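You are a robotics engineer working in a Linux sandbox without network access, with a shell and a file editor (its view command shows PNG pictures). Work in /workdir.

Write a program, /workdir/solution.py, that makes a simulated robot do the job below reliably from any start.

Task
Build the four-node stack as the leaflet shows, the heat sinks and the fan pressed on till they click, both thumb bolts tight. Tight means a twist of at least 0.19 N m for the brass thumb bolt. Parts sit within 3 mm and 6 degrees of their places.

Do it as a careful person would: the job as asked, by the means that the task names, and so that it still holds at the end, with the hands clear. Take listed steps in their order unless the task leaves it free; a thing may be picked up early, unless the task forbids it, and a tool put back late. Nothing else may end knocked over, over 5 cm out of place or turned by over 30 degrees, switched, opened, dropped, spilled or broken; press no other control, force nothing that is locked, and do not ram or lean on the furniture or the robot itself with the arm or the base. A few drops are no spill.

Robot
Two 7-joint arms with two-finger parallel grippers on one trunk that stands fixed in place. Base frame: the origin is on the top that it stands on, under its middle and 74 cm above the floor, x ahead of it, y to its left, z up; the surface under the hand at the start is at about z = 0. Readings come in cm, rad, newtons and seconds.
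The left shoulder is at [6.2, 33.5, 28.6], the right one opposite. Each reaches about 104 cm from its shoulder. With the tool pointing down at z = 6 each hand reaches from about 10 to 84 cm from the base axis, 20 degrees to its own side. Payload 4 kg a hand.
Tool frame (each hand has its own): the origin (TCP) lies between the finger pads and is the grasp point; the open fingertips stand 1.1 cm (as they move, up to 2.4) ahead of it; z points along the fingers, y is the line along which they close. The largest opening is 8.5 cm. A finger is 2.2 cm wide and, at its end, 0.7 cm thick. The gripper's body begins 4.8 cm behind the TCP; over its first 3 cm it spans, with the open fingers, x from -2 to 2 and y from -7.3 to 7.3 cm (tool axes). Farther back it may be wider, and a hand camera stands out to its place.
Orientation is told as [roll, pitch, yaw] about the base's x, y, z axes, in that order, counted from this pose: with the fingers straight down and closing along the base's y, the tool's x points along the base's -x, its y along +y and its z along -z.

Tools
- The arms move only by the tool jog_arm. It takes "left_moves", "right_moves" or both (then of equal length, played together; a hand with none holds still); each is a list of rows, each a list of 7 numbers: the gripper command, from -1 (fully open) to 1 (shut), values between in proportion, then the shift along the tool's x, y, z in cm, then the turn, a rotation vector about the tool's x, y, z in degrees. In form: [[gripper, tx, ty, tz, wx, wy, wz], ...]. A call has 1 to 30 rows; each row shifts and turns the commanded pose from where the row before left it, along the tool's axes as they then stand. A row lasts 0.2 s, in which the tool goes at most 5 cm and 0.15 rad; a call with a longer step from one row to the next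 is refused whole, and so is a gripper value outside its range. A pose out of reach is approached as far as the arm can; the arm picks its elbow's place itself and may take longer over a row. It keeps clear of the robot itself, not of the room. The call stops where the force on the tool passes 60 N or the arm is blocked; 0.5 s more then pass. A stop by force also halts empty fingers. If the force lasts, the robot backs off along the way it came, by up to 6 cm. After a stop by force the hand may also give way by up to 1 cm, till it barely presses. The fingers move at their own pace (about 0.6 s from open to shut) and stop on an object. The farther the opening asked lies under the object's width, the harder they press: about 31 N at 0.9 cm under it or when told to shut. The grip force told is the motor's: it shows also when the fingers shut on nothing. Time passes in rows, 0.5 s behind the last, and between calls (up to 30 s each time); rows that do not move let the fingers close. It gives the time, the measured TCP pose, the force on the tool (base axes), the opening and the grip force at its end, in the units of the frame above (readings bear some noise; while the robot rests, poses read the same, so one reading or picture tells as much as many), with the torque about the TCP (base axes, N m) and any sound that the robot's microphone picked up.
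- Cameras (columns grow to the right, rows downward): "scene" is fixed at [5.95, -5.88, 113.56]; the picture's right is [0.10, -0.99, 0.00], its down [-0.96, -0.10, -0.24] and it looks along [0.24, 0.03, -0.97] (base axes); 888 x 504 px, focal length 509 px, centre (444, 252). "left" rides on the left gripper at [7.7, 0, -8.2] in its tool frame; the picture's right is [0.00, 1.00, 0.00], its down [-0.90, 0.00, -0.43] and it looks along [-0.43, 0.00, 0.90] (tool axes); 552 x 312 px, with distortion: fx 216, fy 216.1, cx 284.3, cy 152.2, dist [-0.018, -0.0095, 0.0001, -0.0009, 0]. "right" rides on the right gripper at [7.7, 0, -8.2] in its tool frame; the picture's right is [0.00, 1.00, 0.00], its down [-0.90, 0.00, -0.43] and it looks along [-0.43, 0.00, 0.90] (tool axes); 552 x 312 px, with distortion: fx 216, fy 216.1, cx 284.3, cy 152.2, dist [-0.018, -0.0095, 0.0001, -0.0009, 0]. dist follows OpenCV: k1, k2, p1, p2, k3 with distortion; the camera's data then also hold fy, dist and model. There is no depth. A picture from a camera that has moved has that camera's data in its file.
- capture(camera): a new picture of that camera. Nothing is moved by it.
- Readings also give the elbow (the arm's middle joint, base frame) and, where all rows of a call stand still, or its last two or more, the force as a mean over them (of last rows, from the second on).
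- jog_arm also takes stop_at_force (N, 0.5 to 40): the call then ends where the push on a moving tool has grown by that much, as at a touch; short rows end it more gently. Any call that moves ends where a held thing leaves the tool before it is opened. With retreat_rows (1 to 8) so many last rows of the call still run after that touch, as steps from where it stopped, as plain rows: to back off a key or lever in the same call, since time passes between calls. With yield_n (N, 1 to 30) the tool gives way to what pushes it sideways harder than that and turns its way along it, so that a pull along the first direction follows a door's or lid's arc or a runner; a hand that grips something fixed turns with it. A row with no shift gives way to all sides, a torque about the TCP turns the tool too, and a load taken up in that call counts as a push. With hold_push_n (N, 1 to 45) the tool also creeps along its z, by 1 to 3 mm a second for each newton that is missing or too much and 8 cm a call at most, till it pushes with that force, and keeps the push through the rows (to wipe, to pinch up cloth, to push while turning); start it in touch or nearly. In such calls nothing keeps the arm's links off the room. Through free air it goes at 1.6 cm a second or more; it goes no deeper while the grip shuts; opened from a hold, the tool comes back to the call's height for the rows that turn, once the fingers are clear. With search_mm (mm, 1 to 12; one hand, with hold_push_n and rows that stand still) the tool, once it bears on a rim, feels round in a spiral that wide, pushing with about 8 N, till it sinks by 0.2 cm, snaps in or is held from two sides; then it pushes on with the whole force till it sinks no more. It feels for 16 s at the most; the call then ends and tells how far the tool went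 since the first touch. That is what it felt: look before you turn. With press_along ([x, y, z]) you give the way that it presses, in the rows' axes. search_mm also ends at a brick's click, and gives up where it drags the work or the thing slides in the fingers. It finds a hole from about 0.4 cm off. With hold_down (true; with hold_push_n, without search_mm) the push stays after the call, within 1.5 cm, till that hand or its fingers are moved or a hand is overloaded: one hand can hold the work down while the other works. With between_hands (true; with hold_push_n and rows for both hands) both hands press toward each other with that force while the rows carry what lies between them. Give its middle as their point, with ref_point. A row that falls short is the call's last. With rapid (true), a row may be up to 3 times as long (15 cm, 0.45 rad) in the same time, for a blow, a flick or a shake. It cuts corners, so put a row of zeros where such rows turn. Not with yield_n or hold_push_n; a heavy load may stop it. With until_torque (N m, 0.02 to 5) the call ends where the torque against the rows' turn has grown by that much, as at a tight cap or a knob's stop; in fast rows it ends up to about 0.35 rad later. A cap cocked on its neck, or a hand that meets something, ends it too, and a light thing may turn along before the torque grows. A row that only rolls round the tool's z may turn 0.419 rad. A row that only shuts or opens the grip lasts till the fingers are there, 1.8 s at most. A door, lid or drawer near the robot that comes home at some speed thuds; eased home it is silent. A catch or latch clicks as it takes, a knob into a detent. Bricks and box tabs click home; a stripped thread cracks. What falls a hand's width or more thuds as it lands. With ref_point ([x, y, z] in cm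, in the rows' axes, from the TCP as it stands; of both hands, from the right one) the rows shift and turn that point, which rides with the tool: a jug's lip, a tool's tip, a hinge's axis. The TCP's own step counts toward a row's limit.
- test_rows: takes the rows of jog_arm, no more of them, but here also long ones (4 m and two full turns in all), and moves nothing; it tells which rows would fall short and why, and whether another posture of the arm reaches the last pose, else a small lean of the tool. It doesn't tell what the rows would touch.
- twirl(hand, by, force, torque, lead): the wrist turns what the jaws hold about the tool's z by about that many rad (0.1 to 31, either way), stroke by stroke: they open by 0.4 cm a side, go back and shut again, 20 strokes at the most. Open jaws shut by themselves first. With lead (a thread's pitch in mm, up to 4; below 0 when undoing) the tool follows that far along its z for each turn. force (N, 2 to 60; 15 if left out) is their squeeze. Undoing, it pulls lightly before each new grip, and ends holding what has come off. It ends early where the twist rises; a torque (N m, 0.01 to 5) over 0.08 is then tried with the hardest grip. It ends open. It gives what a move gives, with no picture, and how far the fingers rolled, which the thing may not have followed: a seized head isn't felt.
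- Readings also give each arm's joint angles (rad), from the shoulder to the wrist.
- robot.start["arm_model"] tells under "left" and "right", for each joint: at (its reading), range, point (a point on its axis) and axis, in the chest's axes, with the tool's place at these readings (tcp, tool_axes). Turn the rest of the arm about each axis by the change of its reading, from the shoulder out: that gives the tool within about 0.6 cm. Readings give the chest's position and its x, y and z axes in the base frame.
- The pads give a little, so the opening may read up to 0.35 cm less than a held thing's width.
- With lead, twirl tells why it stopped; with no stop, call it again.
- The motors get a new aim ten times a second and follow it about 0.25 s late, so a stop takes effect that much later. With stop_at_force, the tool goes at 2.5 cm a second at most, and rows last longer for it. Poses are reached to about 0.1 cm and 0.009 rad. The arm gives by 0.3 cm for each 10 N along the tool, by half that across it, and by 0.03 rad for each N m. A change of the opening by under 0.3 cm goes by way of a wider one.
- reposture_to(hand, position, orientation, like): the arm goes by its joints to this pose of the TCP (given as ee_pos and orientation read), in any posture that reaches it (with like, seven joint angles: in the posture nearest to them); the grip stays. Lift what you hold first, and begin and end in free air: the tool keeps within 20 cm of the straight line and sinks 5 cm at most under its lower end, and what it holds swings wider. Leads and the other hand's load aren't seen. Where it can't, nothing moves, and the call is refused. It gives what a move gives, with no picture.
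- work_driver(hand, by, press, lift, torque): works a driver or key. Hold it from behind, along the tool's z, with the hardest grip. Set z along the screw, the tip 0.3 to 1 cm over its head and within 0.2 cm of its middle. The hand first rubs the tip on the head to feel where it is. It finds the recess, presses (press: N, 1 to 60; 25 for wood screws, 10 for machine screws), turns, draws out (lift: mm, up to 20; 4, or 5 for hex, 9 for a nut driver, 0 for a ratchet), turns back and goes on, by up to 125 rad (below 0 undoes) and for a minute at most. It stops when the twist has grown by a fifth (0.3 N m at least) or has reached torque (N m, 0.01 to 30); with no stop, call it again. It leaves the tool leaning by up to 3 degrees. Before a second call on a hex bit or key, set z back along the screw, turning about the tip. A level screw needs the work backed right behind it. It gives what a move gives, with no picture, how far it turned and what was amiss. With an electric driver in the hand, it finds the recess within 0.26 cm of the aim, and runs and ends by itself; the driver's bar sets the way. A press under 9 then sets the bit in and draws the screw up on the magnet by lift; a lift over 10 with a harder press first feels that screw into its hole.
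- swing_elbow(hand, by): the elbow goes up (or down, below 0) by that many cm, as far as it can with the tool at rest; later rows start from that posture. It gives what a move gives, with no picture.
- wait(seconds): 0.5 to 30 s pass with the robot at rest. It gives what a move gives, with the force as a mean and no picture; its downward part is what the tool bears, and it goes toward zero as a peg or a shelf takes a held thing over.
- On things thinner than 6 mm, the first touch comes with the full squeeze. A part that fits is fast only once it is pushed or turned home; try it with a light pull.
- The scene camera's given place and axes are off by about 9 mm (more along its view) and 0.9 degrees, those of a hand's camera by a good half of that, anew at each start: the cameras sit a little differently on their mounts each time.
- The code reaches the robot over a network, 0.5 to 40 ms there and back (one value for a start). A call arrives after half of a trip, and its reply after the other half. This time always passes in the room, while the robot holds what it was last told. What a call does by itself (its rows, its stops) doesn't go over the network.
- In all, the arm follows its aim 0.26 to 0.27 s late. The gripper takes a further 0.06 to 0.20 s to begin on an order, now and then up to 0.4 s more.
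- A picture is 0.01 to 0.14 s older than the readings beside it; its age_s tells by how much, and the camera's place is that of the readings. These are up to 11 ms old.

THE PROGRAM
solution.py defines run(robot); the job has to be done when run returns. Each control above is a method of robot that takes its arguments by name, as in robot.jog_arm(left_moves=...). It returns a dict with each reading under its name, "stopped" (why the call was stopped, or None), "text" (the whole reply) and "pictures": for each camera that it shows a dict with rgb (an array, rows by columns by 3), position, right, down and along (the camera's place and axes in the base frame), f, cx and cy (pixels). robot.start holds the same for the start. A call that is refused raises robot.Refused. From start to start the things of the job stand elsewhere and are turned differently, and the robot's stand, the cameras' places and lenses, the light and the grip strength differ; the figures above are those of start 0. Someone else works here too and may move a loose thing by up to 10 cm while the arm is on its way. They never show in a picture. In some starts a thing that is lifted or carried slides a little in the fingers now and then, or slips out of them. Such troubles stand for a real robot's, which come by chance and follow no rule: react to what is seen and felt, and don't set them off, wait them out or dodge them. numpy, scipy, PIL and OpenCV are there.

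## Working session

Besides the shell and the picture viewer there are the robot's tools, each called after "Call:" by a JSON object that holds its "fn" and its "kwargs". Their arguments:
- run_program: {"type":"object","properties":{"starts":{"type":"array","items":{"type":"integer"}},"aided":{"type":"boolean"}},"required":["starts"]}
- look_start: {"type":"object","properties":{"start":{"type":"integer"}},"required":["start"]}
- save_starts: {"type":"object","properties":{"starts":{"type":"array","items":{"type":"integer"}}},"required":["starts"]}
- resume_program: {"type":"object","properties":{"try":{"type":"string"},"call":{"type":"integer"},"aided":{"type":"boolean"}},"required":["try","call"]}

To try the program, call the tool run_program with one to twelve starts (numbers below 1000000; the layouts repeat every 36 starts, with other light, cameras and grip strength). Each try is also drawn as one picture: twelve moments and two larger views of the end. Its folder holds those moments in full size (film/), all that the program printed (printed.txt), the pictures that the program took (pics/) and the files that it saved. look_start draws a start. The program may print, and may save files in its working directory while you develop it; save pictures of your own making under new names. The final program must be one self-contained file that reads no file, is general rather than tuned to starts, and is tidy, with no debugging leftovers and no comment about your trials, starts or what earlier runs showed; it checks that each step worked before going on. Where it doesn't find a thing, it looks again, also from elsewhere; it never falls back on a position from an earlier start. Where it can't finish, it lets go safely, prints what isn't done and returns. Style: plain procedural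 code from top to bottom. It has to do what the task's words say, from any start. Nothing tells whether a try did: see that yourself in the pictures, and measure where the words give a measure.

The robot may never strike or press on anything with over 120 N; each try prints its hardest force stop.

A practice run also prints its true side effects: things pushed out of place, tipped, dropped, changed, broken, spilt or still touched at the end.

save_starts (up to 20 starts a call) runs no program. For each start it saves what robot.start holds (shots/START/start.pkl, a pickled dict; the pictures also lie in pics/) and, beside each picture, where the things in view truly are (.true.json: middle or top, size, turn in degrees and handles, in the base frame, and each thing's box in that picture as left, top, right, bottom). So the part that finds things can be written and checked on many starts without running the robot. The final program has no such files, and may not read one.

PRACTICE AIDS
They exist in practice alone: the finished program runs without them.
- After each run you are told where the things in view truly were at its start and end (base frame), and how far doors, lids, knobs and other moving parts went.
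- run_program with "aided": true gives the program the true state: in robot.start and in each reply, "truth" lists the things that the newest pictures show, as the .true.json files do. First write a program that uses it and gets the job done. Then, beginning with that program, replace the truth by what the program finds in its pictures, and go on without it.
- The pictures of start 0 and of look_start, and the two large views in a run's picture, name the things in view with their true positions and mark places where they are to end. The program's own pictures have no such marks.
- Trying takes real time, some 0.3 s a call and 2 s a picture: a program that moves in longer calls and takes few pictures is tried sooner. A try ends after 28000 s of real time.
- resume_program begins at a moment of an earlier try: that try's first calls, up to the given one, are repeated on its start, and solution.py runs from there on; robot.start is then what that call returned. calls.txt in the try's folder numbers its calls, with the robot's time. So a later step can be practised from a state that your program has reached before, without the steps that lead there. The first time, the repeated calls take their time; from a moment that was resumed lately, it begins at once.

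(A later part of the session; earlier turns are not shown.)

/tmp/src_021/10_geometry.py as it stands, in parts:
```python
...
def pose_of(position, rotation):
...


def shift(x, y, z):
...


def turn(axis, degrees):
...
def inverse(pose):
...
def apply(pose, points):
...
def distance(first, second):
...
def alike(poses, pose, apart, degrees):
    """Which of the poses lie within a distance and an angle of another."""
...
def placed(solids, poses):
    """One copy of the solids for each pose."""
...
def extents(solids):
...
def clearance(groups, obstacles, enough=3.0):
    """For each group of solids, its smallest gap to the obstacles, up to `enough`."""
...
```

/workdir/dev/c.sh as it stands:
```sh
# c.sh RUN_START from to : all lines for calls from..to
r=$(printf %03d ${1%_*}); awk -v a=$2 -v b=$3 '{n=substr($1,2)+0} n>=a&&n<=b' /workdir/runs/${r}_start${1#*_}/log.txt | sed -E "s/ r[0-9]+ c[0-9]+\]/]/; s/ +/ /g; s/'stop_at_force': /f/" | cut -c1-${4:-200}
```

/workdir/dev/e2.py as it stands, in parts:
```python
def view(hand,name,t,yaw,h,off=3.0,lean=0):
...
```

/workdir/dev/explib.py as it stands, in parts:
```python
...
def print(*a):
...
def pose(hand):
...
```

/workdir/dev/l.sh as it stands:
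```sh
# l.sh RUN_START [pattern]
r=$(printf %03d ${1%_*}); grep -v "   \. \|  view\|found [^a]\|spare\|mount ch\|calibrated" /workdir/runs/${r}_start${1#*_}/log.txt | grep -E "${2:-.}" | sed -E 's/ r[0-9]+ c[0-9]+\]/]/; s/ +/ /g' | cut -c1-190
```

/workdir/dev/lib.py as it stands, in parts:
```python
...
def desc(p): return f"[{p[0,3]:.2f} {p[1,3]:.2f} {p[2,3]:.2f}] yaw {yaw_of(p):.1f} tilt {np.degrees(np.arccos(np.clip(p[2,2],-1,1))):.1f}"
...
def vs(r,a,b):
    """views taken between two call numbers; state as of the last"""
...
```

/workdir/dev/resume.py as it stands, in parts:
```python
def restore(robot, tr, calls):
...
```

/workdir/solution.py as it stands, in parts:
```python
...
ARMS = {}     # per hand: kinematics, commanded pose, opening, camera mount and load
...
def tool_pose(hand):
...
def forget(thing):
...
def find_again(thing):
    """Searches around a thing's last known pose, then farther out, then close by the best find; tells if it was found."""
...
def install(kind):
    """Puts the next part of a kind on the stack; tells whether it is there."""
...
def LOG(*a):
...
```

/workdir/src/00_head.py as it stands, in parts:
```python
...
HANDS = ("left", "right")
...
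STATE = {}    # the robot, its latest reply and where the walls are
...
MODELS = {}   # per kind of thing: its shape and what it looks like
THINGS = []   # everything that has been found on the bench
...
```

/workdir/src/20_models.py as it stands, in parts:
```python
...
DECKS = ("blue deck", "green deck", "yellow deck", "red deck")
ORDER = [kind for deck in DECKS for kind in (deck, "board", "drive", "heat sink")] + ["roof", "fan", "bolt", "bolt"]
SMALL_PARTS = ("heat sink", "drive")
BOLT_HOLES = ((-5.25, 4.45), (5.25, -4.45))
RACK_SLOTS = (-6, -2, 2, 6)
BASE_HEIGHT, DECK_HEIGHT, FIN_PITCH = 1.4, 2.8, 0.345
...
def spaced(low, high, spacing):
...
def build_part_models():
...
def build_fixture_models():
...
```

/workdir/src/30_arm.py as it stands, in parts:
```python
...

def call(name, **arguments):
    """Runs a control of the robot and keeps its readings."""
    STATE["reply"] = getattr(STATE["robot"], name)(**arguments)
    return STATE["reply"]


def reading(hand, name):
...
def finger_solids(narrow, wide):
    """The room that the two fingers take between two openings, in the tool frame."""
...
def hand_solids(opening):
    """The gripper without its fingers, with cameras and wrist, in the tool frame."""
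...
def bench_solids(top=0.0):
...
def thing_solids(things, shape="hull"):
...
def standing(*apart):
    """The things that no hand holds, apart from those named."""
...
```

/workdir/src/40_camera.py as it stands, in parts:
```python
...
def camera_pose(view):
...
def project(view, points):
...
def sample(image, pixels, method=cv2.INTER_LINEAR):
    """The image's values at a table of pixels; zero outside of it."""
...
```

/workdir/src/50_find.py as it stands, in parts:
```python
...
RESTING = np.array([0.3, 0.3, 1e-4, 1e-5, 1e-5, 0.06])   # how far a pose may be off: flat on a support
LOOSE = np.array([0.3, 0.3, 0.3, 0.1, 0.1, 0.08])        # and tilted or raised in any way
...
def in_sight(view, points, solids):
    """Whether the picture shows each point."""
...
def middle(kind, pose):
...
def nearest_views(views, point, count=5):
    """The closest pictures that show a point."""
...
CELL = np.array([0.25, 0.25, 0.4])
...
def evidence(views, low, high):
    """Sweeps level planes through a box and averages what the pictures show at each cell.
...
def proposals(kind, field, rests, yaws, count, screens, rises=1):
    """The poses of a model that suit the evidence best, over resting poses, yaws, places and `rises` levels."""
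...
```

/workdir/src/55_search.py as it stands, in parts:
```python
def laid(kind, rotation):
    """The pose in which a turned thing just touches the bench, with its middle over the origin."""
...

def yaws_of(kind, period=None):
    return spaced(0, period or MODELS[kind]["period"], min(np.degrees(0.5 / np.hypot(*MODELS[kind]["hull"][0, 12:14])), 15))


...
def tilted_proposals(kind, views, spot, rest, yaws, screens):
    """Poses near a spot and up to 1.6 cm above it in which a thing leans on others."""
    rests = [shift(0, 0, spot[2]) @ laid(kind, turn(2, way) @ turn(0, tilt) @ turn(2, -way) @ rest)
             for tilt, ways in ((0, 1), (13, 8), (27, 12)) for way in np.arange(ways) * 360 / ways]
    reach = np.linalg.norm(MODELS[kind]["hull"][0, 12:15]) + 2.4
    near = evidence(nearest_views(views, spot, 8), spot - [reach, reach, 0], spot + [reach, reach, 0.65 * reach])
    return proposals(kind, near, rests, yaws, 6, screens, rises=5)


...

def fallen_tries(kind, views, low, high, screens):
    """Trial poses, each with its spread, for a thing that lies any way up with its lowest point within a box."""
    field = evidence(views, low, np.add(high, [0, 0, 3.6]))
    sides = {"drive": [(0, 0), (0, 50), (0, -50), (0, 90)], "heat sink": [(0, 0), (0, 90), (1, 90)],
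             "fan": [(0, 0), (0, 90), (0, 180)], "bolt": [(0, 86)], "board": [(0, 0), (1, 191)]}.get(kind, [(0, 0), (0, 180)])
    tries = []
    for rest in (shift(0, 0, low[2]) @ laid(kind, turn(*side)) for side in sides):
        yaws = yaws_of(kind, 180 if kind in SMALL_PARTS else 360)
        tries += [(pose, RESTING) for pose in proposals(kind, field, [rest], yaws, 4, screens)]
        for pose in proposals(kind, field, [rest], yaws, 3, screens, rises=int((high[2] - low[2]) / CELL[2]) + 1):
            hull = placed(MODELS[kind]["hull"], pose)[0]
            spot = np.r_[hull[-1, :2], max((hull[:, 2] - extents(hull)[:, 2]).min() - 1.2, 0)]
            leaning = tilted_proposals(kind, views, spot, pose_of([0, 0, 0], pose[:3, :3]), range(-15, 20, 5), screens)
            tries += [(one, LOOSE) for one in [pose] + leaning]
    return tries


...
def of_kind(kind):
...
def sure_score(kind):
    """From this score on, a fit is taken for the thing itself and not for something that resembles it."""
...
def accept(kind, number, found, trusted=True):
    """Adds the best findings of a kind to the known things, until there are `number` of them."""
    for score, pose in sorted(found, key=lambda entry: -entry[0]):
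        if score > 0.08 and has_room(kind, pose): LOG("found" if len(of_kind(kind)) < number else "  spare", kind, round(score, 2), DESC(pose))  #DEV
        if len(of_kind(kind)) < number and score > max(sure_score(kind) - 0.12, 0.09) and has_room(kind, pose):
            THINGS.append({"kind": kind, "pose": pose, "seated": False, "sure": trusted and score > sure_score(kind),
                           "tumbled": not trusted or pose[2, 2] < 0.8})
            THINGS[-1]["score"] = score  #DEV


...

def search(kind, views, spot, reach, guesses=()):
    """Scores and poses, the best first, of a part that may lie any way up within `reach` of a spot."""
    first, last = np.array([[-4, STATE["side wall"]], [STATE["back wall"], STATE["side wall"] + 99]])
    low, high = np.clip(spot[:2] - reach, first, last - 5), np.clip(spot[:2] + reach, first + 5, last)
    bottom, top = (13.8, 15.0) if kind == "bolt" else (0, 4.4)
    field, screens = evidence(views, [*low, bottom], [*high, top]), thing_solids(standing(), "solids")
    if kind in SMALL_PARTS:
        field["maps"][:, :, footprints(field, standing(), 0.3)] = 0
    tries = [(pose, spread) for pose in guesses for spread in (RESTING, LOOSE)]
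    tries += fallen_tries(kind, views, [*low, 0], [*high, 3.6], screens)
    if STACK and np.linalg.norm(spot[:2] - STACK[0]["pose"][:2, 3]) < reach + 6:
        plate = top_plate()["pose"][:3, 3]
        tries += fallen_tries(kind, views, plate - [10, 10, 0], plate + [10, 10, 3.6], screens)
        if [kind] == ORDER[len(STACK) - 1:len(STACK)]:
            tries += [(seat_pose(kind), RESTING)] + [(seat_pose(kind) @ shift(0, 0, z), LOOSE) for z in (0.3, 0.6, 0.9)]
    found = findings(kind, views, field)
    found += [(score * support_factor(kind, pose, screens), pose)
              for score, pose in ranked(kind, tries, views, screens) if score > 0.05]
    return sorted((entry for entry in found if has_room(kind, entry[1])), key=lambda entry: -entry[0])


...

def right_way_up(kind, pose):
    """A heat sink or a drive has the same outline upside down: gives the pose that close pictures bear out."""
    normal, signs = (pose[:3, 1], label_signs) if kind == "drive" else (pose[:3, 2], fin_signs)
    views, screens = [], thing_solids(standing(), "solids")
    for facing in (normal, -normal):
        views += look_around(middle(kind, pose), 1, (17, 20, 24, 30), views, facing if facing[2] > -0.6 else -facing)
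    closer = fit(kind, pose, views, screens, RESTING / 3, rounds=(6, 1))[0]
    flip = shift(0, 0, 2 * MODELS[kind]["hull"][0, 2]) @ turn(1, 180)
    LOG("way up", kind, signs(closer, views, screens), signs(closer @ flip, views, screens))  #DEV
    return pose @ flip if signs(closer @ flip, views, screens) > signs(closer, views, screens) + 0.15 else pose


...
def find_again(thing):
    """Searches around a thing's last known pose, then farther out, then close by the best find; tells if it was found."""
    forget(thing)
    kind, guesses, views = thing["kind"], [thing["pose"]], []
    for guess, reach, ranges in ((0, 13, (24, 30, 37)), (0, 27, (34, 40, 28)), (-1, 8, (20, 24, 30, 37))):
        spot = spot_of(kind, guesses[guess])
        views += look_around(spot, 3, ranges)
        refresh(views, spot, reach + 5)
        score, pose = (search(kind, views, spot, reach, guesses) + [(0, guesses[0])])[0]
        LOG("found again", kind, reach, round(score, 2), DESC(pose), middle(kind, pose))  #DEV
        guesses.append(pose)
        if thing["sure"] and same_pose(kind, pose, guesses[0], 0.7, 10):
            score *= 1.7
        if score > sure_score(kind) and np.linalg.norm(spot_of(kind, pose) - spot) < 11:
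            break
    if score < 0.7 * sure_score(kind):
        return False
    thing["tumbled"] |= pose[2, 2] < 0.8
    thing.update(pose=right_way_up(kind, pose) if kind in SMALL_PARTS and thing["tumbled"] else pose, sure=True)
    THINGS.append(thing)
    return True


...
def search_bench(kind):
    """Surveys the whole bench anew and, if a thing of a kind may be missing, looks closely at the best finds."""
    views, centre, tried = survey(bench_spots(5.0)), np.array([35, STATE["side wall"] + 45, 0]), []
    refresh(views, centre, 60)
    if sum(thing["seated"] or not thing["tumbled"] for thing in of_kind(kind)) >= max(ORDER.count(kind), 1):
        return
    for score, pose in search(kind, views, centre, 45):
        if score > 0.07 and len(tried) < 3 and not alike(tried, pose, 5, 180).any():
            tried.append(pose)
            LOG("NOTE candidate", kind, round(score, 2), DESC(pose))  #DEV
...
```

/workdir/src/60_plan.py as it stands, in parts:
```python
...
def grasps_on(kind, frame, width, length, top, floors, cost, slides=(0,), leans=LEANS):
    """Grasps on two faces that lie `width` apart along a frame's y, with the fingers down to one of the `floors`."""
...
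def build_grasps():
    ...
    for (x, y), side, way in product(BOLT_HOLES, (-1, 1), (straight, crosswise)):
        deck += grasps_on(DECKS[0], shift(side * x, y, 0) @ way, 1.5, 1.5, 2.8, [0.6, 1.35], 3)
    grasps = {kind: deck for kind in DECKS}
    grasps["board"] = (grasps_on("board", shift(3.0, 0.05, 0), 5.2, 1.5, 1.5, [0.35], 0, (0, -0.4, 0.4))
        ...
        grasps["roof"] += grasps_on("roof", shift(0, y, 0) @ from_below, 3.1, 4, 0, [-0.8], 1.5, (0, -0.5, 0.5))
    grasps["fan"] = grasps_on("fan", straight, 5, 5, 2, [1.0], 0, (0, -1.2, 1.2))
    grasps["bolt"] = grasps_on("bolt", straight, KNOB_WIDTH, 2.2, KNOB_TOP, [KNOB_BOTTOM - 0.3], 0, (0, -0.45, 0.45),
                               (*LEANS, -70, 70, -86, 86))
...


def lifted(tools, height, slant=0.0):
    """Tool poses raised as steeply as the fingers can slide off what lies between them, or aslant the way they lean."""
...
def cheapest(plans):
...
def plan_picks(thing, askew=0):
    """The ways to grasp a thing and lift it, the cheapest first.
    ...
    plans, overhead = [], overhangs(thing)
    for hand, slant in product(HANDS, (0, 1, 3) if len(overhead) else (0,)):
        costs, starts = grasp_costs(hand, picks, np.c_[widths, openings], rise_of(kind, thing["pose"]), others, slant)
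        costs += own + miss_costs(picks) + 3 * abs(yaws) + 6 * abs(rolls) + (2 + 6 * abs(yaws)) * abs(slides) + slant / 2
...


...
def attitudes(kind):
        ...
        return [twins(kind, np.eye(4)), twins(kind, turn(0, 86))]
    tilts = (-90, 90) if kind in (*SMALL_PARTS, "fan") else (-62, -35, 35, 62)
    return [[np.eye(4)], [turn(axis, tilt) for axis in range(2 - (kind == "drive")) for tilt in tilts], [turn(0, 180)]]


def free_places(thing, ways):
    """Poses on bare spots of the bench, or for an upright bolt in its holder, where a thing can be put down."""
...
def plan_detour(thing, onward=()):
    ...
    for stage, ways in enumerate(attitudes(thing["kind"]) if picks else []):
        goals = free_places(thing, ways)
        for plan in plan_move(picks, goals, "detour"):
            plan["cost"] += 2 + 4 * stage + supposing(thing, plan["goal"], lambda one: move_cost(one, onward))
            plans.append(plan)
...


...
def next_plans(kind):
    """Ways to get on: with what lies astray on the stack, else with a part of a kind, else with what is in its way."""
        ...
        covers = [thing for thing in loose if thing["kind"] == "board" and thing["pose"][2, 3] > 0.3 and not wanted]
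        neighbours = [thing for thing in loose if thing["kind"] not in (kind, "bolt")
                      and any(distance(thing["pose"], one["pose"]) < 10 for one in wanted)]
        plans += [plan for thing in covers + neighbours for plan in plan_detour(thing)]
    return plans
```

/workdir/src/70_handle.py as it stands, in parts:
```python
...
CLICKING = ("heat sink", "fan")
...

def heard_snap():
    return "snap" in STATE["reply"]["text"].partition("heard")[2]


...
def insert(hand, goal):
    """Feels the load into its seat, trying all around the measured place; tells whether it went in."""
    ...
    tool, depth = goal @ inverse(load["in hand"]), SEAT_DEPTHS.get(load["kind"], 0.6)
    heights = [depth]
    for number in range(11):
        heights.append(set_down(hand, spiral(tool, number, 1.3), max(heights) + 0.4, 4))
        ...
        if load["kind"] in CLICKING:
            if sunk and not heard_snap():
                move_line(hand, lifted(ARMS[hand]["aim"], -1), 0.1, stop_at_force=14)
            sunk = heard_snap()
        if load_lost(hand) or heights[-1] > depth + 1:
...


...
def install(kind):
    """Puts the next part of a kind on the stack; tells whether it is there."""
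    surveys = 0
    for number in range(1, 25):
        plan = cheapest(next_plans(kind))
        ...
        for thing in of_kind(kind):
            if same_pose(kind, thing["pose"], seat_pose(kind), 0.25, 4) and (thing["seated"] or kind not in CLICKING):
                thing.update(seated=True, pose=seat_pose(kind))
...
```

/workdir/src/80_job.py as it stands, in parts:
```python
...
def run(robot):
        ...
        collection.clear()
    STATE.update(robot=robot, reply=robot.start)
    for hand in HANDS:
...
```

View /workdir/viz/a.png

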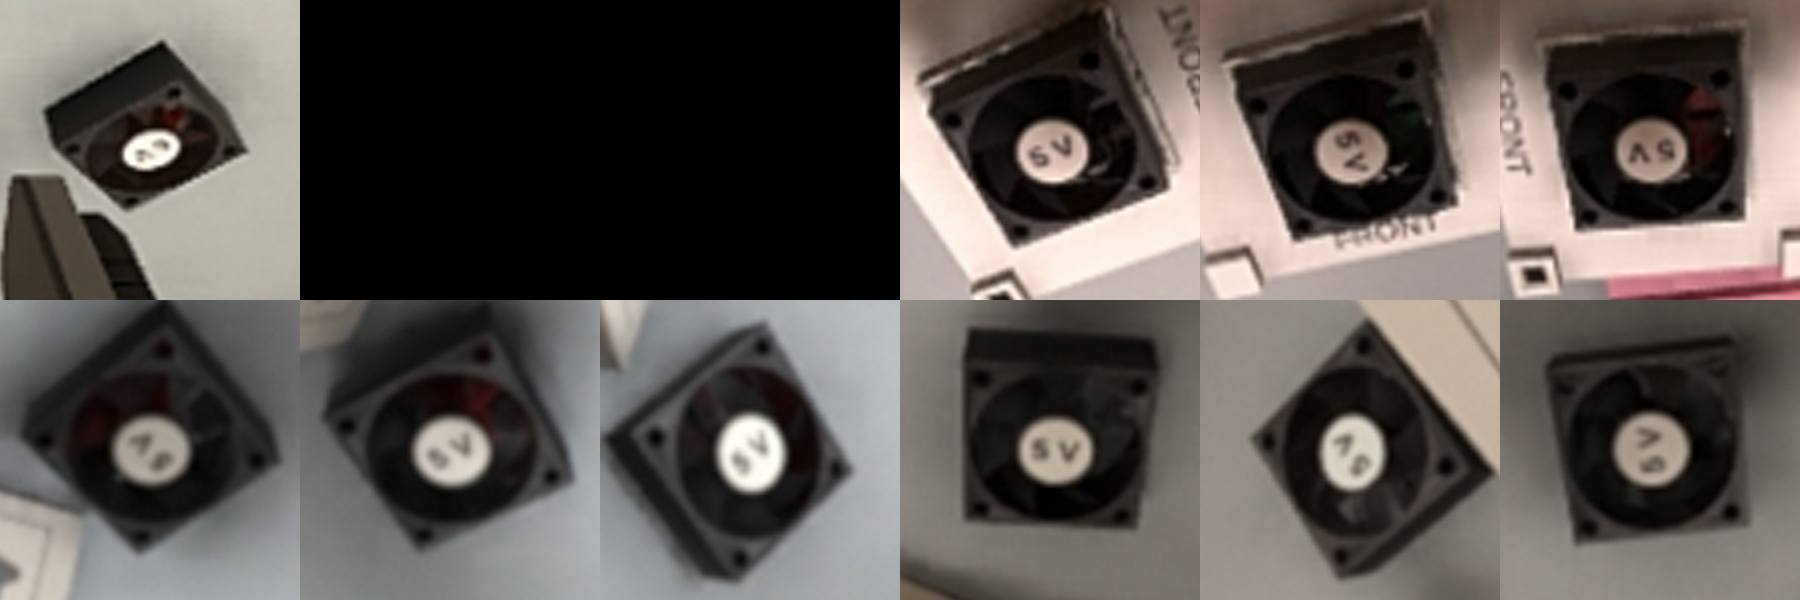

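```bash
cd /workdir && sh dev/c.sh 25_129 808 819 230; sh dev/c.sh 25_129 827 885 200 | grep -v "view\|repos" | head -40; grep -h "heard" runs/02[345]*/log.txt | sed -E 's/.*heard/heard/' | cut -c1-70 | sort | uniq -c | sort -rn | head -20
```

```text
[809 1725s] view 141 left
[809 1725s] last look fan 0.57 [ 0.44 -0.12 -0. -0. -0. 0.27]
[810 1725s] . jog_a l [48.67 15.03 3.18] [ 0.1 0.1 55.5] F [ 0.6 0.2 -0.3] o 5.81 {f6}
[811 1728s] . jog_a l [48.65 15.04 3.16] [ 0.1 0.1 55.5] F [-0.3 0. -0.4] o 5.0 
[812 1730s] . jog_a l [48.54 14.99 8.04] [ 0.1 0.1 55.5] F [-0.2 -0.7 0.2] o 5.0 {f15}
[813 1733s] . repos l [ 24.53 -18.53 23.97] [ 0.2 0. -94.9] F [ 0.7 -0.2 0.2] o 5.0 dq=0.01 
[814 1746s] . repos l [ 24.55 -18.58 22.16] [ 0.1 0.1 -94.4] F [-0.2 -0.7 0. ] o 5.0 dq=0.01 
[814 1747s] NOTE DROP fan [24.55 -18.64 18.98] yaw -94.4 tilt 0.1
[815 1747s] . jog_a l [ 24.55 -18.58 22.18] [ 0.1 0.1 -94.4] F [-0.2 0.2 0.6] o 6.01 
[816 1748s] . jog_a l [ 24.55 -18.58 22.17] [ 0.1 0.1 -94.4] F [0.2 0.3 0.4] o 0.0 
[817 1750s] . jog_a l [ 24.55 -18.58 22.16] [ 0.1 0.1 -94.4] F [-0.3 -0.5 0.7] o 5.43 
[818 1751s] . jog_a l [ 24.57 -18.68 27.2 ] [ 0.2 0. -94.4] F [ 0.4 0.1 -0.7] o 5.43 {f15}
[818 1753s] MISS
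[819 1753s] . repos l [ 24.9 -16.57 29.19] [ 0.1 -14.9 -100. ] F [ 0.3 -0.1 -0.8] o 5.43 dq=0.01 
[827 1769s] found again fan 13 0.42 [24.50 -18.70 14.98] yaw -4.6 tilt 179.6 [ 24.49 -18.7 13.98]
[827 1769s] NOTE survey for fan 30
[881 1855s] NOTE candidate fan 0.07 [24.47 -18.50 17.24] yaw 84.7 tilt 177.8
    125 heard: snap TOUCH
     26 heard: thud
      4 heard: snap stops so far: 1 TOUCH
      3 heard: thud stopped (right hand): the held thing left the tool; the co
      1 heard: thud, thud
      1 heard: thud stops so far: 1
      1 heard: thud stopped (left hand): the held thing left the tool; the com
      1 heard: snap
```

```bash
cd /workdir && grep -n "heard: snap *$" runs/02[345]*/log.txt | cut -c1-200; grep -n "heard: snap stops" runs/02[345]*/log.txt | cut -c1-200; grep -n "snap" runs/02*/log.txt | grep -v TOUCH | cut -c1-220
```

```text
runs/024_start77/log.txt:289:[229 429s r548 c62]   . jog_a r [24.42 -2.52  8.47] [   0.1  -20.2 -135.2] F [ 0.4 -1.8 12.3] o 2.19  {'stop_at_force': 14} heard: snap
runs/023_start59/log.txt:217:[172 324s r311 c48]   . jog_a r [24.22  1.88  5.55] [   0.   -20.  -155.4] F [ 0.4 -0.1  1. ] o 2.82  {'stop_at_force': 4} heard: snap stops so far: 1 TOUCH
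runs/023_start59/log.txt:406:[340 658s r573 c73]   . jog_a l [23.8   1.59  8.13] [   0.     0.1 -155.5] F [-0.8  0.6  0. ] o 2.8  {'stop_at_force': 4} heard: snap stops so far: 1 TOUCH
runs/023_start59/log.txt:727:[640 1345s r1151 c201]   . jog_a r [23.97  1.94 11.34] [   0.1   -9.7 -155.5] F [-0.4 -0.4  2.9] o 2.81  {'stop_at_force': 4} heard: snap stops so far: 1 TOUCH
runs/023_start59/log.txt:1015:[915 1908s r1556 c263]   . jog_a r [23.54  1.68 13.8 ] [ 0.1  0.1 24.7] F [-0.3 -0.3  1.1] o 2.78  {'stop_at_force': 4} heard: snap stops so far: 1 TOUCH
runs/021_start38/log.txt:495:[402 761s r576 c61]   . jog_a r [ 19.36 -44.15  11.17] [  -0.2   20.5 -104.1] F [0.2 1.3 0.5] o 2.2  {'stop_at_force': 4} heard: snap
runs/022_start42/log.txt:459:[405 806s r786 c137]   . jog_a r [23.05 -4.53  8.27] [ 0.  -9.7 88.1] F [-0.7 -0.3 11.5] o 2.21  {'stop_at_force': 14} heard: snap
runs/022_start70/log.txt:506:[427 830s r798 c109]   . jog_a l [ 26.71 -21.3   10.93] [  0.1  -0.1 163.7] F [-0.4  2.4  8.3] o 2.82  {'stop_at_force': 14} heard: snap
runs/024_start77/log.txt:289:[229 429s r548 c62]   . jog_a r [24.42 -2.52  8.47] [   0.1  -20.2 -135.2] F [ 0.4 -1.8 12.3] o 2.19  {'stop_at_force': 14} heard: snap
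```

```bash
cd /workdir && python - <<'E'
import sys; sys.path.insert(0,'dev'); from sub import *
# sticky click
put('30_','call','''def call(name, **arguments):
    """Runs a control of the robot, keeps its readings and notes when a part is heard to click home."""
    STATE["reply"] = getattr(STATE["robot"], name)(**arguments)
    STATE["clicked"] |= "snap" in STATE["reply"]["text"].partition("heard")[2]
    return STATE["reply"]
''')
put('70_','heard_snap','')
sub('70_','''            if sunk and not heard_snap():''','''            if sunk and not STATE["clicked"]:''')
sub('70_','''            sunk = heard_snap()''','''            sunk = STATE["clicked"]''')
sub('70_','''    heights = [depth]
''','''    heights, STATE["clicked"] = [depth], False
''')
sub('70_','''    surveys = 0
''','''    surveys, STATE["clicked"] = 0, False
''')
sub('70_','''(thing["seated"] or kind not in CLICKING)''','''(STATE["clicked"] or kind not in CLICKING)''')
sub('80_','STATE.update(robot=robot, reply=robot.start)','STATE.update(robot=robot, reply=robot.start, clicked=False)')
# fan way up
sub('55_','''def right_way_up(kind, pose):
    """A heat sink or a drive has the same outline upside down: gives the pose that close pictures bear out."""
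    normal, signs = (pose[:3, 1], label_signs) if kind == "drive" else (pose[:3, 2], fin_signs)
''','''def hub_signs(pose, views, screens):
    """Above zero if a fan's top shows the bright label amid its blades, below zero if it is seen to have none."""
    points = apply(pose, [[r * np.cos(a), r * np.sin(a), 2.02] for r in (0.7, 1.6) for a in spaced(0, 2 * np.pi, 0.4)])
    rings = [sample(view["rgb"], project(view, points)[None]).reshape(2, -1).mean(axis=1) + 8 for view in views
             if (camera_pose(view)[:3, 3] - points[0]) @ pose[:3, 2] > 0 and in_sight(view, points, screens).all()]
    return max((np.log(label / blades) for label, blades in rings), default=0.7) - 0.7


def right_way_up(kind, pose):
    """A heat sink, a drive or a fan has the same outline upside down: gives the pose that close pictures bear out."""
    signs = {"heat sink": fin_signs, "drive": label_signs, "fan": hub_signs}[kind]
    normal = pose[:3, 1 if kind == "drive" else 2]
''')
sub('55_','''if kind in SMALL_PARTS and thing["tumbled"] else pose''','''if kind in BLOCKS and thing["tumbled"] else pose''')
sub('20_','''SMALL_PARTS = ("heat sink", "drive")
''','''SMALL_PARTS = ("heat sink", "drive")
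BLOCKS = (*SMALL_PARTS, "fan")
''')
sub('60_','''if kind in (*SMALL_PARTS, "fan") else''','''if kind in BLOCKS else''')
sub('60_','''    grasps["fan"] = grasps_on("fan", straight, 5, 5, 2, [1.0], 0, (0, -1.2, 1.2))
''','''    grasps["fan"] = (grasps_on("fan", straight, 5, 5, 2, [1.0], 0, (0, -1.2, 1.2))
                     + grasps_on("fan", from_below, 5, 5, 0, [-1.0], 1.5))
''')
E
cat > /tmp/t2.py <<'E'
exec(open('/workdir/dev/lib.py').read())
build_part_models();build_fixture_models();build_grasps()
for r,c,p,y in (('22_55',760,[45.2,-21.9,-.1],63.6),('25_129',827,[24.5,-18.7,12.98],-4.6),('25_97',940,[50.85,5.82,-.1],148.9),('25_131',823,[63.4,26.2,0],26.4),('25_80',574,[62.46,29.97,0],-103)):
    V=vs(r,c-9,c); P=shift(*p)@turn(2,y); S=thing_solids(standing(),'solids')
    print(r,[round(hub_signs(P,[v],S),2) for v in V],hub_signs(P@shift(0,0,2)@turn(1,180),V,S))
E
python /tmp/t2.py; sh dev/m.sh 25_84 160 | tail -22;  sh dev/m.sh 25_106 160 | grep roof | head -22
```

```text
22_55 [np.float64(1.37), np.float64(1.57), np.float64(1.38), np.float64(1.18)] 0.0
25_129 [np.float64(1.41), np.float64(1.46), np.float64(1.54)] 0.0
25_97 [np.float64(1.26), np.float64(1.39), np.float64(1.29)] 0.0
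25_131 [np.float64(1.28), np.float64(1.24), np.float64(1.32)] 0.0
25_80 [np.float64(1.68), np.float64(1.38), np.float64(1.31)] 0.0
[373] PLAN drive detour right 7.9 [34.34 -38.04 0.55] y94 tilt 90.0 to [16.28 11.20 0] y-85 
[395]   ag drive 13 0.2 [16.26 11.15 -0.13] y93 tilt 1.8
[402] way up drive -0.28 0.28
[402] PLAN drive detour right 12.7 [37.48 -19.44 1.86] y103 tilt 94.5 to [38.46 13.06 0.55] y134 tilt 90.0 
[424]   ag drive 13 0.38 [38.39 13.19 0.63] y134 tilt 89.9
[430] way up drive 0.33 -0.33
[430] PLAN drive detour left 8.4 [38.39 13.19 0.63] y134 tilt 89.9 to [42.51 9.60 0] y128 
[456]   ag drive 13 0.21 [42.57 9.62 0.17] y128 tilt 0.1
[464] way up drive 0.36 -0.36
[482] PLAN sink look right 1.9 [37.92 -47.32 0] y65 
[493]   ag sink 13 0.42 [37.95 -47.34 0] y66
[499] way up sink 2.67 0.0
[516] PLAN red deck seat left 0.3 [33.81 0.70 0] y-92 
[528] NOTE DROP red deck [28.76 -8.36 13.51] y-90 tilt 0.1
[532] MISS
[541]   ag red deck 13 0.52 [40.37 -12.39 3.51] y-98 tilt 175.2
[550]   ag red deck 27 0.56 [40.37 -12.39 3.51] y-98 tilt 175.2
[559]   ag red deck 8 0.52 [40.35 -12.39 3.51] y-98 tilt 175.2
[559] NOTE survey for red deck 30
[612] NOTE survey for red deck 30
[666] NOTE survey for red deck 30
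[723] RESULT ['fit the red deck', 'fit the board', 'fit the drive', 'fit the sink', 'fit the roof', 'fit the fan', 'fit the bolt', 'fit the bolt', 'tighten a bo
[589] PLAN roof seat left 0.4 [44.71 -18.16 0] y80 
[599] NOTE DROP roof [31.75 -20.31 17.65] y75 tilt 0.2
[612]   ag roof 13 0.59 [40.43 -21.57 1.10] y-102 tilt 180.0
[621]   ag roof 27 0.57 [40.42 -21.58 1.10] y-102 tilt 180.0
[630]   ag roof 8 0.52 [40.42 -21.57 1.10] y-102 tilt 180.0
[630] PLAN roof detour left 16.0 [40.42 -21.57 1.10] y-102 tilt 180.0 to [42.09 2.93 5.30] y14 tilt 62.0 
[654]   ag roof 13 0.05 [48.03 -5.06 4.43] y90 tilt 162.8
[663]   ag roof 27 0.1 [49.81 24.31 1.75] y89 tilt 175.9
[672]   ag roof 8 0.07 [49.40 26.92 1.56] y-90 tilt 177.1
[724] NOTE candidate roof 0.08 [25.30 -18.46 13.72] y72 tilt 171.9
[733]   ag roof 13 0.07 [25.78 -21.09 13.83] y163 tilt 168.1
[742]   ag roof 27 0.11 [45.45 -35.80 1.25] y-90 tilt 6.9
[753]   ag roof 8 0.07 [46.21 -37.18 0.96] y-90 tilt 1.0
[753] NOTE candidate roof 0.08 [45.29 -31.82 1.27] y90 tilt 179.7
[762]   ag roof 13 0.07 [36.73 -38.57 3.88] y90 tilt 179.7
[771]   ag roof 27 0.09 [27.92 -21.76 10.09] y161 tilt 1.9
[780]   ag roof 8 0.06 [45.28 -31.80 1.23] y90 tilt 178.5
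[780] NOTE survey for roof 30
[830] NOTE candidate roof 0.09 [45.82 -35.82 1.01] y-90 tilt 0.2
[841]   ag roof 13 0.09 [48.35 -33.90 1.30] y0 tilt 179.3
[850]   ag roof 27 0.09 [48.36 -33.90 1.30] y0 tilt 179.3
[859]   ag roof 8 0.08 [48.38 -33.91 1.30] y-0 tilt 179.3
```

```bash
cd /workdir && python - <<'E'
import sys; sys.path.insert(0,'dev'); from sub import *
put('55_','fallen_tries','''def rests_of(kind, steep):
    """The turns in which a fallen thing lies low or, if `steep`, stands on an edge or leans on something."""
    lying = {"drive": [(0, 0), (0, 50), (0, -50), (0, 90)], "heat sink": [(0, 0), (0, 90), (1, 90)],
             "fan": [(0, 0), (0, 90), (0, 180)], "bolt": [(0, 86)], "board": [(0, 0), (1, 191)]}
    leaning = {"drive": [turn(1, 55) @ turn(0, 90)], "heat sink": [], "fan": [], "bolt": [turn(0, 25), turn(0, 50)]}
    if steep:
        return leaning.get(kind, [turn(axis, tilt) for axis in (0, 1) for tilt in (-90, -55, 55, 90)])
    return [turn(*side) for side in lying.get(kind, [(0, 0), (0, 180)])]


def fallen_tries(kind, views, low, high, screens, steep=False):
    """Trial poses, each with its spread, for a thing that lies any way up with its lowest point within a box."""
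    field, tries = evidence(views, low, np.add(high, [0, 0, 10.8 if steep else 3.6])), []
    for rest in (shift(0, 0, low[2]) @ laid(kind, rotation) for rotation in rests_of(kind, steep)):
        yaws = yaws_of(kind, 180 if kind in SMALL_PARTS and not steep else 360)
        tries += [(pose, RESTING) for pose in proposals(kind, field, [rest], yaws, 4, screens)]
        for pose in proposals(kind, field, [rest], yaws, 3, screens, rises=int((high[2] - low[2]) / CELL[2]) + 1):
            spot = np.r_[middle(kind, pose)[:2], max(heights_of(kind, pose)[0] - 1.2, 0)]
            leaning = tilted_proposals(kind, views, spot, pose_of([0, 0, 0], pose[:3, :3]), range(-15, 20, 5), screens)
            tries += [(one, LOOSE) for one in [pose] + leaning]
    return tries
''')
sub('55_','''def yaws_of(''','''def heights_of(kind, pose):
    """How high the lowest and the highest point of a thing lie."""
    hull = placed(MODELS[kind]["hull"], pose)[0]
    return (hull[:, 2] - extents(hull)[:, 2]).min(), (hull[:, 2] + extents(hull)[:, 2]).max()


def yaws_of(''')
sub('55_','''    near = evidence(nearest_views(views, spot, 8), spot - [reach, reach, 0], spot + [reach, reach, 0.65 * reach])
''','''    height = max(0.65 * reach, np.ptp(heights_of(kind, rest)) + 1)
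    near = evidence(nearest_views(views, spot, 8), spot - [reach, reach, 0], spot + [reach, reach, height])
''')
sub('55_','''def search(kind, views, spot, reach, guesses=()):''','''def search(kind, views, spot, reach, guesses=(), steep=False):''')
sub('55_','''    tries += fallen_tries(kind, views, [*low, 0], [*high, 3.6], screens)
''','''    for way in {False, steep}:
        tries += fallen_tries(kind, views, [*low, 0], [*high, 3.6], screens, way)
''')
sub('55_','''    for guess, reach, ranges in ((0, 13, (24, 30, 37)), (0, 27, (34, 40, 28)), (-1, 8, (20, 24, 30, 37))):
''','''    for guess, reach, ranges, steep in ((0, 13, (24, 30, 37), False), (0, 27, (34, 40, 28), True),
                                        (-1, 8, (20, 24, 30, 37), True)):
''')
sub('55_','search(kind, views, spot, reach, guesses) +','search(kind, views, spot, reach, guesses, steep) +')
E
cat > /tmp/t3.py <<'E'
exec(open('/workdir/dev/lib.py').read())
import resource
build_part_models();build_fixture_models();build_grasps()
V=vs('25_106',645,663)
t=time.time()
R=search('roof',V,np.array([42,3,1.5]),27,(),True)
for s,p in R[:5]: print(round(s,2),desc(p),middle('roof',p))
print(time.time()-t,resource.getrusage(0).ru_maxrss/1e3)
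th={'kind':'roof','pose':R[0][1],'seated':False,'sure':True,'tumbled':True};THINGS.append(th)
p=cheapest(next_plans('roof'));print(p.get('job'),p['cost'],desc(p['tool']),desc(p['goal']))
E
python /tmp/t3.py; grep "differs roof" runs/025_start106/log.txt | head; sh dev/c.sh 25_106 634 646
```

```text
0.31 [42.96 8.46 6.00] yaw 3.8 tilt 90.0 [43.44  8.19  6.  ]
0.3 [42.96 8.46 5.98] yaw 53.3 tilt 90.0 [43.44  8.19  5.98]
0.3 [42.96 8.46 5.98] yaw 53.6 tilt 90.0 [43.44  8.19  5.98]
0.21 [42.96 8.46 6.00] yaw -163.5 tilt 90.0 [43.44  8.19  6.  ]
0.2 [42.96 8.46 5.98] yaw -128.0 tilt 90.0 [43.44  8.19  5.98]
85.55071997642517 535.232
seat 3.79015512167785 [45.09 7.27 6.71] yaw 150.9 tilt 146.0 [25.04 -19.82 12.60] yaw 72.5 tilt 0.0
[634 1368s] view 121 left
[634 1368s] last look roof 0.56 [ 0.12 -0.24 -0. -0. 0. 0.12]
[635 1368s] . jog_a l [ 44.24 -21.42 2.57] [ 0.1 55.9 77.2] F [-0.8 -0.3 -0.1] o 3.91 {f6}
[636 1371s] . jog_a l [ 44.29 -21.44 2.62] [ 0. 56. 76.9] F [ 1.4 -0.8 3.1] o 3.1 
[637 1372s] . jog_a l [ 44.24 -21.4 7.41] [ 0. 55.9 76.9] F [-0.3 0.5 -0.2] o 3.1 {f15}
[638 1374s] . repos l [ 49.22 -22.77 24.72] [-39. 22.9 25.7] F [ 0.7 -0.7 -0.7] o 3.1 dq=0.01 
[639 1378s] . repos l [40.09 -5.96 14.99] [ -3.2 -10.9 32.5] F [-0.4 0.2 0.1] o 3.1 dq=0.01 
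[640 1382s] . repos l [46.68 -6.65 29.31] [-37.8 -53.4 47.1] F [-0.4 0.2 -0.4] o 3.1 dq=0.01 
[641 1386s] . repos l [41.32 -1.03 10.45] [ -0.3 -62. 14.4] F [ 0.4 0.1 -0.7] o 3.1 dq=0.02 
[642 1388s] . jog_a l [41.26 -0.96 6.95] [ -0.3 -62.1 14.4] F [ 0.5 -0.9 0.9] o 3.1 {f6}
[643 1390s] . jog_a l [41.32 -1.06 5.46] [ 0.4 -62.3 13.8] F [-0.1 -0.6 0.9] o 3.1 {f3} TOUCH
[643 1393s] down [ 0.55 -0.16 -0.49]
[644 1393s] . jog_a l [41.32 -1.05 5.45] [ 0.3 -62.3 13.9] F [-0.1 -0.1 0.2] o 3.6 
[645 1394s] . jog_a l [41.31 -1.03 10.36] [ 0.3 -62.2 13.9] F [-0.2 -0.3 -0.6] o 3.6 {f15}
[646 1397s] . repos l [40.95 1.61 16.64] [ 0. -15.1 39.8] F [ 0.4 -0.7 0.1] o 3.6 dq=0.01 
```

```bash
cd /workdir && python - <<'E'
import sys; sys.path.insert(0,'dev'); from sub import *
sub('60_','''        deck += grasps_on(DECKS[0], shift(side * x, y, 0) @ way, 1.5, 1.5, 2.8, [0.6, 1.35], 3)
''','''        post = shift(side * x, y, 0) @ way
        deck += grasps_on(DECKS[0], post, 1.5, 1.5, DECK_HEIGHT, [0.6, 1.35], 3)
        deck += grasps_on(DECKS[0], post @ from_below, 1.5, 1.5, -0.3, [-3.25, -3.0], 3, (-1.4, -1, 1, 1.4), (-62, -56, 56, 62))
''')
sub('60_','''    for hand, slant in product(HANDS, (0, 1, 3) if len(overhead) else (0,)):
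''','''    slants = [3] if kind in DECKS and thing["pose"][2, 2] < -0.5 else [0, 1, 3] if len(overhead) else [0]
    for hand, slant in product(HANDS, slants):
''')
E
cat > /tmp/t4.py <<'E'
exec(open('/workdir/dev/lib.py').read())
build_part_models();build_fixture_models();build_grasps()
V=vs('25_84',551,559)
th=of_kind('red deck')[0] if of_kind('red deck') else None
if th is None:
    V=vs('25_84',560,566); th=of_kind('red deck')[0]
print(desc(th['pose']),len(MODELS['red deck']['grasps']))
P=plan_picks(th); print(len(P))
for p in P[:6]:
    own=thing_solids([th],'solids'); f=np.vstack([finger_solids(1.6,p['opening']),hand_solids(p['opening'])])
    print(p['hand'],round(p['cost'],1),desc(inverse(th['pose'])@p['tool']),[clearance(placed(f,lifted(p['tool'],h,3)),own)[0].round(2) for h in (0,.5,1,2,5)],clearance(placed(f,p['tool']),bench_solids()))
t=time.time()
p=cheapest(next_plans('red deck'));print(p.get('job'),p['cost'],time.time()-t);print(desc(p['tool']),desc(p['goal']),desc(p['goal']@p['grasp']['pose']),desc(p['grasp']['pose']))
E
python /tmp/t4.py
```

```text
[40.35 -12.39 3.51] yaw -98.5 tilt 175.2 458
2
right 10.1 [7.35 4.45 0.73] yaw -180.0 tilt 56.0 [np.float64(0.01), np.float64(0.05), np.float64(0.05), np.float64(0.65), np.float64(3.0)] [0.39]
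right 10.7 [7.42 4.45 0.89] yaw -180.0 tilt 62.0 [np.float64(0.05), np.float64(0.05), np.float64(0.05), np.float64(0.69), np.float64(3.0)] [0.38]
detour 19.68943138293727 14.874871730804443
[35.11 -19.07 2.85] yaw 93.9 tilt 126.8 [37.64 9.48 5.30] yaw -91.6 tilt 62.0 [42.02 6.55 12.13] yaw -91.6 tilt 118.0 [7.35 4.45 0.73] yaw -180.0 tilt 56.0
```

```bash
cd /workdir && for r in 73 75 80 91 97 131 139; do echo == $r; sh dev/m.sh 25_$r 130 | grep -i "bolt" | head -8; done; cat dev/resume.py; sh dev/m.sh 25_87 150 | tail -60 | head -44
```

```text
== 73
== 75
[579] PLAN bolt seat right 0.4 [54.16 -28.14 0.48] y0 tilt 1.2 
[590] NOTE DROP bolt [31.36 2.37 16.23] y-83
[603]   ag bolt 13 0.33 [32.25 2.54 1.17] y-83 tilt 3.2
[603] PLAN bolt seat right 0.4 [53.81 -33.28 0.45] y0 tilt 0.2 
[612] NOTE DROP bolt [23.82 -8.94 16.27] y-83 tilt 0.1
[625]   ag bolt 13 0 [23.82 -8.93 16.26] y-83 tilt 0.1
[636]   ag bolt 27 0.29 [9.06 20.27 0.20] y25 tilt 86.0
[645]   ag bolt 8 0.28 [9.14 20.30 0.42] y25 tilt 87.1
== 80
== 91
== 97
== 131
[865] PLAN bolt seat right 0.4 [52.22 -32.95 0.47] y0 tilt 0.2 
[874] NOTE DROP bolt [23.83 -5.33 17.96] y-65 tilt 0.1
[887]   ag bolt 13 0.34 [23.23 -5.09 1.23] y-65 tilt 3.1
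== 139
[670] PLAN bolt seat right 0.4 [53.64 -34.55 0.52] y0 tilt 0.1 
[679] NOTE DROP bolt [22.73 -6.25 18.24] y-87
[692]   ag bolt 13 0.29 [22.93 -6.16 1.30] y-88

def restore(robot, tr, calls):
    import glob, pickle
    build_part_models(); build_fixture_models(); build_grasps()
    for f in sorted(glob.glob(f'/workdir/runs/{tr}/v*.pkl')):
        d=pickle.load(open(f,'rb'))
        if d['calls']==calls: break
    else: raise Exception('no such view')
    ARMS.update(d['arms']);THINGS[:]=d['things'];STACK[:]=d['stack'];STATE.update(d['state']);STATE.update(robot=robot)
    for a in ARMS.values():
        if a['load']: a['load']['pose']=d['view']['tool']@a['load']['in hand']
    return d['view']
[1097]   ag sink 13 0.11 [32.09 -45.99 4.85] y81 tilt 84.9
[1106]   ag sink 27 0.12 [51.68 -15.09 1.88] y1 tilt 13.1
[1115]   ag sink 8 0.09 [53.56 -11.85 2.40] y82 tilt 24.5
[1115] NOTE candidate sink 0.08 [53.54 -13.87 1.35] y20 tilt 80.1
[1124]   ag sink 13 0.09 [53.68 -11.22 2.74] y10 tilt 26.6
[1134]   ag sink 27 0.16 [36.09 -37.15 2.70] y89 tilt 108.0
[1145]   ag sink 8 0.15 [32.11 -33.70 2.79] y101 tilt 89.1
[1145] PLAN sink push right 41.9 [56.71 -78.45 1.10] y166 tilt 90.0 to [58.01 -79.20 1.10] y166 tilt 90.0 
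[1165]   ag sink 13 0.46 [57.50 -78.82 1.10] y163 tilt 90.0
[1172] way up sink 0.0 0.0
[1172] PLAN sink push right 35.9 [57.50 -78.82 1.10] y163 tilt 90.0 to [58.91 -79.33 1.10] y163 tilt 90.0 
[1193]   ag sink 13 0.5 [58.39 -78.97 1.10] y166 tilt 90.0
[1201] way up sink 0.0 0.0
[1201] PLAN sink push right 20.2 [58.39 -78.97 1.10] y166 tilt 90.0 to [56.89 -78.97 1.10] y166 tilt 90.0 
[1207] MISS
[1218]   ag sink 13 0.42 [58.38 -79.00 1.10] y164 tilt 90.0
[1228] way up sink 0.0 0.0
[1228] PLAN sink push right 19.3 [58.38 -79.00 1.10] y164 tilt 90.0 to [59.79 -79.52 1.10] y164 tilt 90.0 
[1247]   ag sink 13 0.49 [59.35 -79.30 1.10] y164 tilt 90.0
[1255] way up sink 0.0 0.0
[1255] PLAN sink push right 18.6 [59.35 -79.30 1.10] y164 tilt 90.0 to [60.76 -78.79 1.10] y164 tilt 90.0 
[1277]   ag sink 13 0.43 [60.70 -79.12 1.10] y167 tilt 90.0
[1286] way up sink 0.0 0.0
[1286] PLAN sink push right 18.9 [60.70 -79.12 1.10] y167 tilt 90.0 to [59.22 -78.86 1.10] y167 tilt 90.0 
[1309]   ag sink 13 0.42 [58.84 -78.94 1.10] y169 tilt 90.0
[1318] way up sink 0.0 0.0
[1318] PLAN sink push right 17.2 [58.84 -78.94 1.10] y169 tilt 90.0 to [57.43 -79.45 1.10] y169 tilt 90.0 
[1339]   ag sink 13 0.49 [56.87 -79.63 1.10] y165 tilt 90.0
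[1348] way up sink -0.10 0.0
[1348] PLAN sink push right 37.1 [56.87 -79.63 1.10] y165 tilt 90.0 to [56.36 -78.22 1.10] y165 tilt 90.0 
[1368]   ag sink 13 0.46 [57.09 -78.31 1.10] y164 tilt 90.0
[1375] way up sink 0.0 0.0
[1375] PLAN sink push right 42.8 [57.09 -78.31 1.10] y164 tilt 90.0 to [58.24 -79.27 1.10] y164 tilt 90.0 
[1395]   ag sink 13 0.52 [57.60 -78.60 1.10] y163 tilt 90.0
[1402] way up sink 0.0 0.0
[1402] PLAN sink push right 36.9 [57.60 -78.60 1.10] y163 tilt 90.0 to [58.90 -79.35 1.10] y163 tilt 90.0 
[1402] NOTE survey for sink 36.85
[1454] NOTE candidate sink 0.1 [31.89 -46.04 3.89] y157 tilt 83.3
[1465]   ag sink 13 0.12 [28.89 -37.64 10.81] y-88 tilt 1.5
[1474]   ag sink 27 0.19 [25.26 -35.68 3.25] y90 tilt 91.8
[1483]   ag sink 8 0.14 [25.29 -35.57 3.25] y88 tilt 91.8
[1483] NOTE candidate sink 0.09 [28.74 -39.63 11.18] y-1 tilt 5.2
[1492]   ag sink 13 0.12 [28.52 -37.24 10.94] y-89
[1501]   ag sink 27 0.18 [50.68 -14.10 2.12] y110 tilt 84.4
```

```bash
cd /workdir && sh dev/l.sh 25_75 "PLAN|RESULT|after bolt|in hand|TIGHT" | tail -8; python - <<'E'
import sys; sys.path.insert(0,'dev'); from sub import *
sub('55_','''                           "tumbled": not trusted or pose[2, 2] < 0.8})
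            THINGS[-1]["score"] = score  #DEV
''','''                           "tumbled": not trusted or pose[2, 2] < 0.8, "score": score})
''')
sub('55_','''    thing.update(pose=right_way_up(kind, pose) if kind in BLOCKS and thing["tumbled"] else pose, sure=True)
''','''    thing.update(pose=right_way_up(kind, pose) if kind in BLOCKS and thing["tumbled"] else pose, sure=True, score=score)
''')
sub('55_','''    if sum(thing["seated"] or not thing["tumbled"] for thing in of_kind(kind)) >= max(ORDER.count(kind), 1):
''','''    certain = [one for one in of_kind(kind) if one["seated"] or not one["tumbled"] or one["score"] > 1.2 * sure_score(kind)]
    if len(certain) >= max(ORDER.count(kind), 1):
''')
sub('60_','''        goals = free_places(thing, ways)
        for plan''','''        goals = free_places(thing, ways)
        goals = goals if len(onward) else goals[~alike(goals, thing["pose"], 6, 180)]
        for plan''')
sub('60_','''        neighbours = [thing for thing in loose if thing["kind"] not in (kind, "bolt")
                      and any(distance(thing["pose"], one["pose"]) < 10 for one in wanted)]
''','''        neighbours = [thing for thing in loose if thing["kind"] != kind
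                      and any(distance(thing["pose"], one["pose"]) < 10 for one in wanted)]
''')
E
cat > /tmp/t5.py <<'E'
exec(open('/workdir/dev/lib.py').read())
build_part_models();build_fixture_models();build_grasps()
V=vs('25_87',1403,1408)
print([(t['kind'],desc(t['pose'])) for t in THINGS if t['kind'] in('heat sink','bolt','holder') and not t['seated']],STATE['side wall'])
for i in range(4):
    t=time.time()
    p=cheapest(next_plans('heat sink'));print(p.get('job'),p['thing']['kind'],p['cost'],time.time()-t);print(desc(p['tool']),desc(p['goal']))
    p['thing']['pose']=p['goal']
E
python /tmp/t5.py
```

```text
[603 1261s] PLAN bolt seat right 0.4 [53.81 -33.28 0.45] yaw 0.0 tilt 0.2 tool [-0.00 0.00 15.34] yaw 120.0 tilt 180.0 3.2 
[645 1354s] PLAN bolt detour right 7.7 [9.14 20.30 0.42] yaw 25.6 tilt 87.1 to [54.23 -28.21 0.50] yaw 25.3 tilt 0.0 tool [0.00 1.67 14.80] yaw 90.0 tilt 110.0 3.2 
[678 1439s] PLAN bolt seat right 1.2 [54.31 -28.20 0.45] yaw 26.5 tilt 1.9 tool [-0.00 0.00 15.34] yaw 0.0 tilt 180.0 3.2 
[689 1469s] in hand 0.52 [0.23 0.04 0.11 0.05 0.03 0. ] 0.56 [-0.82 0.03 1.8 0.06 0.01 -0. ] 
[695 1482s] after bolt 0.3 [-0.29 0.05 -0. 0. -0. 0.01]
[695 1482s] TIGHTEN left 150 2.0 [ 0.87 0.32 0. 1.82 0. 1. -2.62]
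[764 1647s] TIGHTEN left 150 2.0 [ 1.17 0.44 0. 1.63 0. 1.07 -2.74]
[832 1807s] RESULT []
Still running in the background as job /tmp/bash_jobs.1000/595d2e934454 (pid 13245).
```

```bash
tail -9 /tmp/bash_jobs.1000/595d2e934454/stdout; cat /tmp/bash_jobs.1000/595d2e934454/stderr
```

```text
[('heat sink', '[33.07 -44.46 2.83] yaw -177.9 tilt 93.6'), ('heat sink', '[28.19 -44.61 2.85] yaw 138.4 tilt 87.6'), ('bolt', '[55.70 -73.56 0.50] yaw 0.0 tilt 0.2'), ('bolt', '[58.19 -68.95 0.49] yaw 0.0 tilt 0.8'), ('holder', '[57.03 -71.28 0.00] yaw -117.7 tilt 0.0'), ('heat sink', '[57.60 -78.60 1.10] yaw 163.8 tilt 90.0')] -84.9
detour bolt 9.389698622302642 168.77664136886597
[55.17 -73.24 16.07] yaw 150.0 tilt 148.2 [-2.85 -76.41 0.71] yaw 104.0 tilt 86.0
push heat sink 15.33530278937447 178.81089782714844
[53.98 -77.32 2.81] yaw 71.0 tilt 152.3 [58.90 -79.35 1.10] yaw 163.8 tilt 90.0
push heat sink 11.180390223172846 180.92936158180237
[60.20 -76.05 2.78] yaw 170.5 tilt 168.3 [58.39 -80.76 1.10] yaw 163.8 tilt 90.0
push heat sink 9.76582215950392 192.87773776054382
[54.28 -79.40 2.69] yaw 76.7 tilt 143.6 [59.87 -81.02 1.10] yaw 163.8 tilt 90.0
```

```bash
cd /workdir && cat dev/build.sh && cat > dev/res.py <<'E'

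exec(open('/workdir/dev/resume.py').read())
def build(undone):
    robot=STATE['robot']; t=robot.start['time_s']
    import re
    cases={'025_start84':(559,559,'red deck',shift(40.35,-12.39,3.5)@turn(2,-98)@turn(0,180)),'025_start78':(663,658,'bolt',shift(54.6,-38.6,6)),'025_start129':(827,827,'fan',shift(24.55,-18.6,19)@turn(2,-94))}
    def when(tr):
        return [int(m[1]) for m in re.finditer(r'^\[%d (\d+)s'%cases[tr][0],open(f'/workdir/runs/{tr}/log.txt').read(),re.M)][0]
    tr=min(cases,key=lambda k:abs(when(k)-t)); _,c,kind,pose=cases[tr]
    restore(robot,tr,c); STATE.update(reply=robot.start,clicked=False)
    for h in HANDS: ARMS[h]['aim']=tool_pose(h)
    for th in of_kind(kind):
        if not th['seated']: forget(th)
    LOG('NOTE case',tr)
    find_again({'kind':kind,'pose':pose,'seated':False,'sure':False,'tumbled':True})
    LOG('NOTE installed',install(kind))
E
sh dev/build.sh dev/res.py && python -c "import ast;ast.parse(open('solution.py').read())"
```

```text
cd /workdir; cat src/*.py $* dev/trace.py > solution.py; python -m pyflakes solution.py 2>/dev/null; python -c "compile(open('/workdir/solution.py').read(),'s','exec')"; date
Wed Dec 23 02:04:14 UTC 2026
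```

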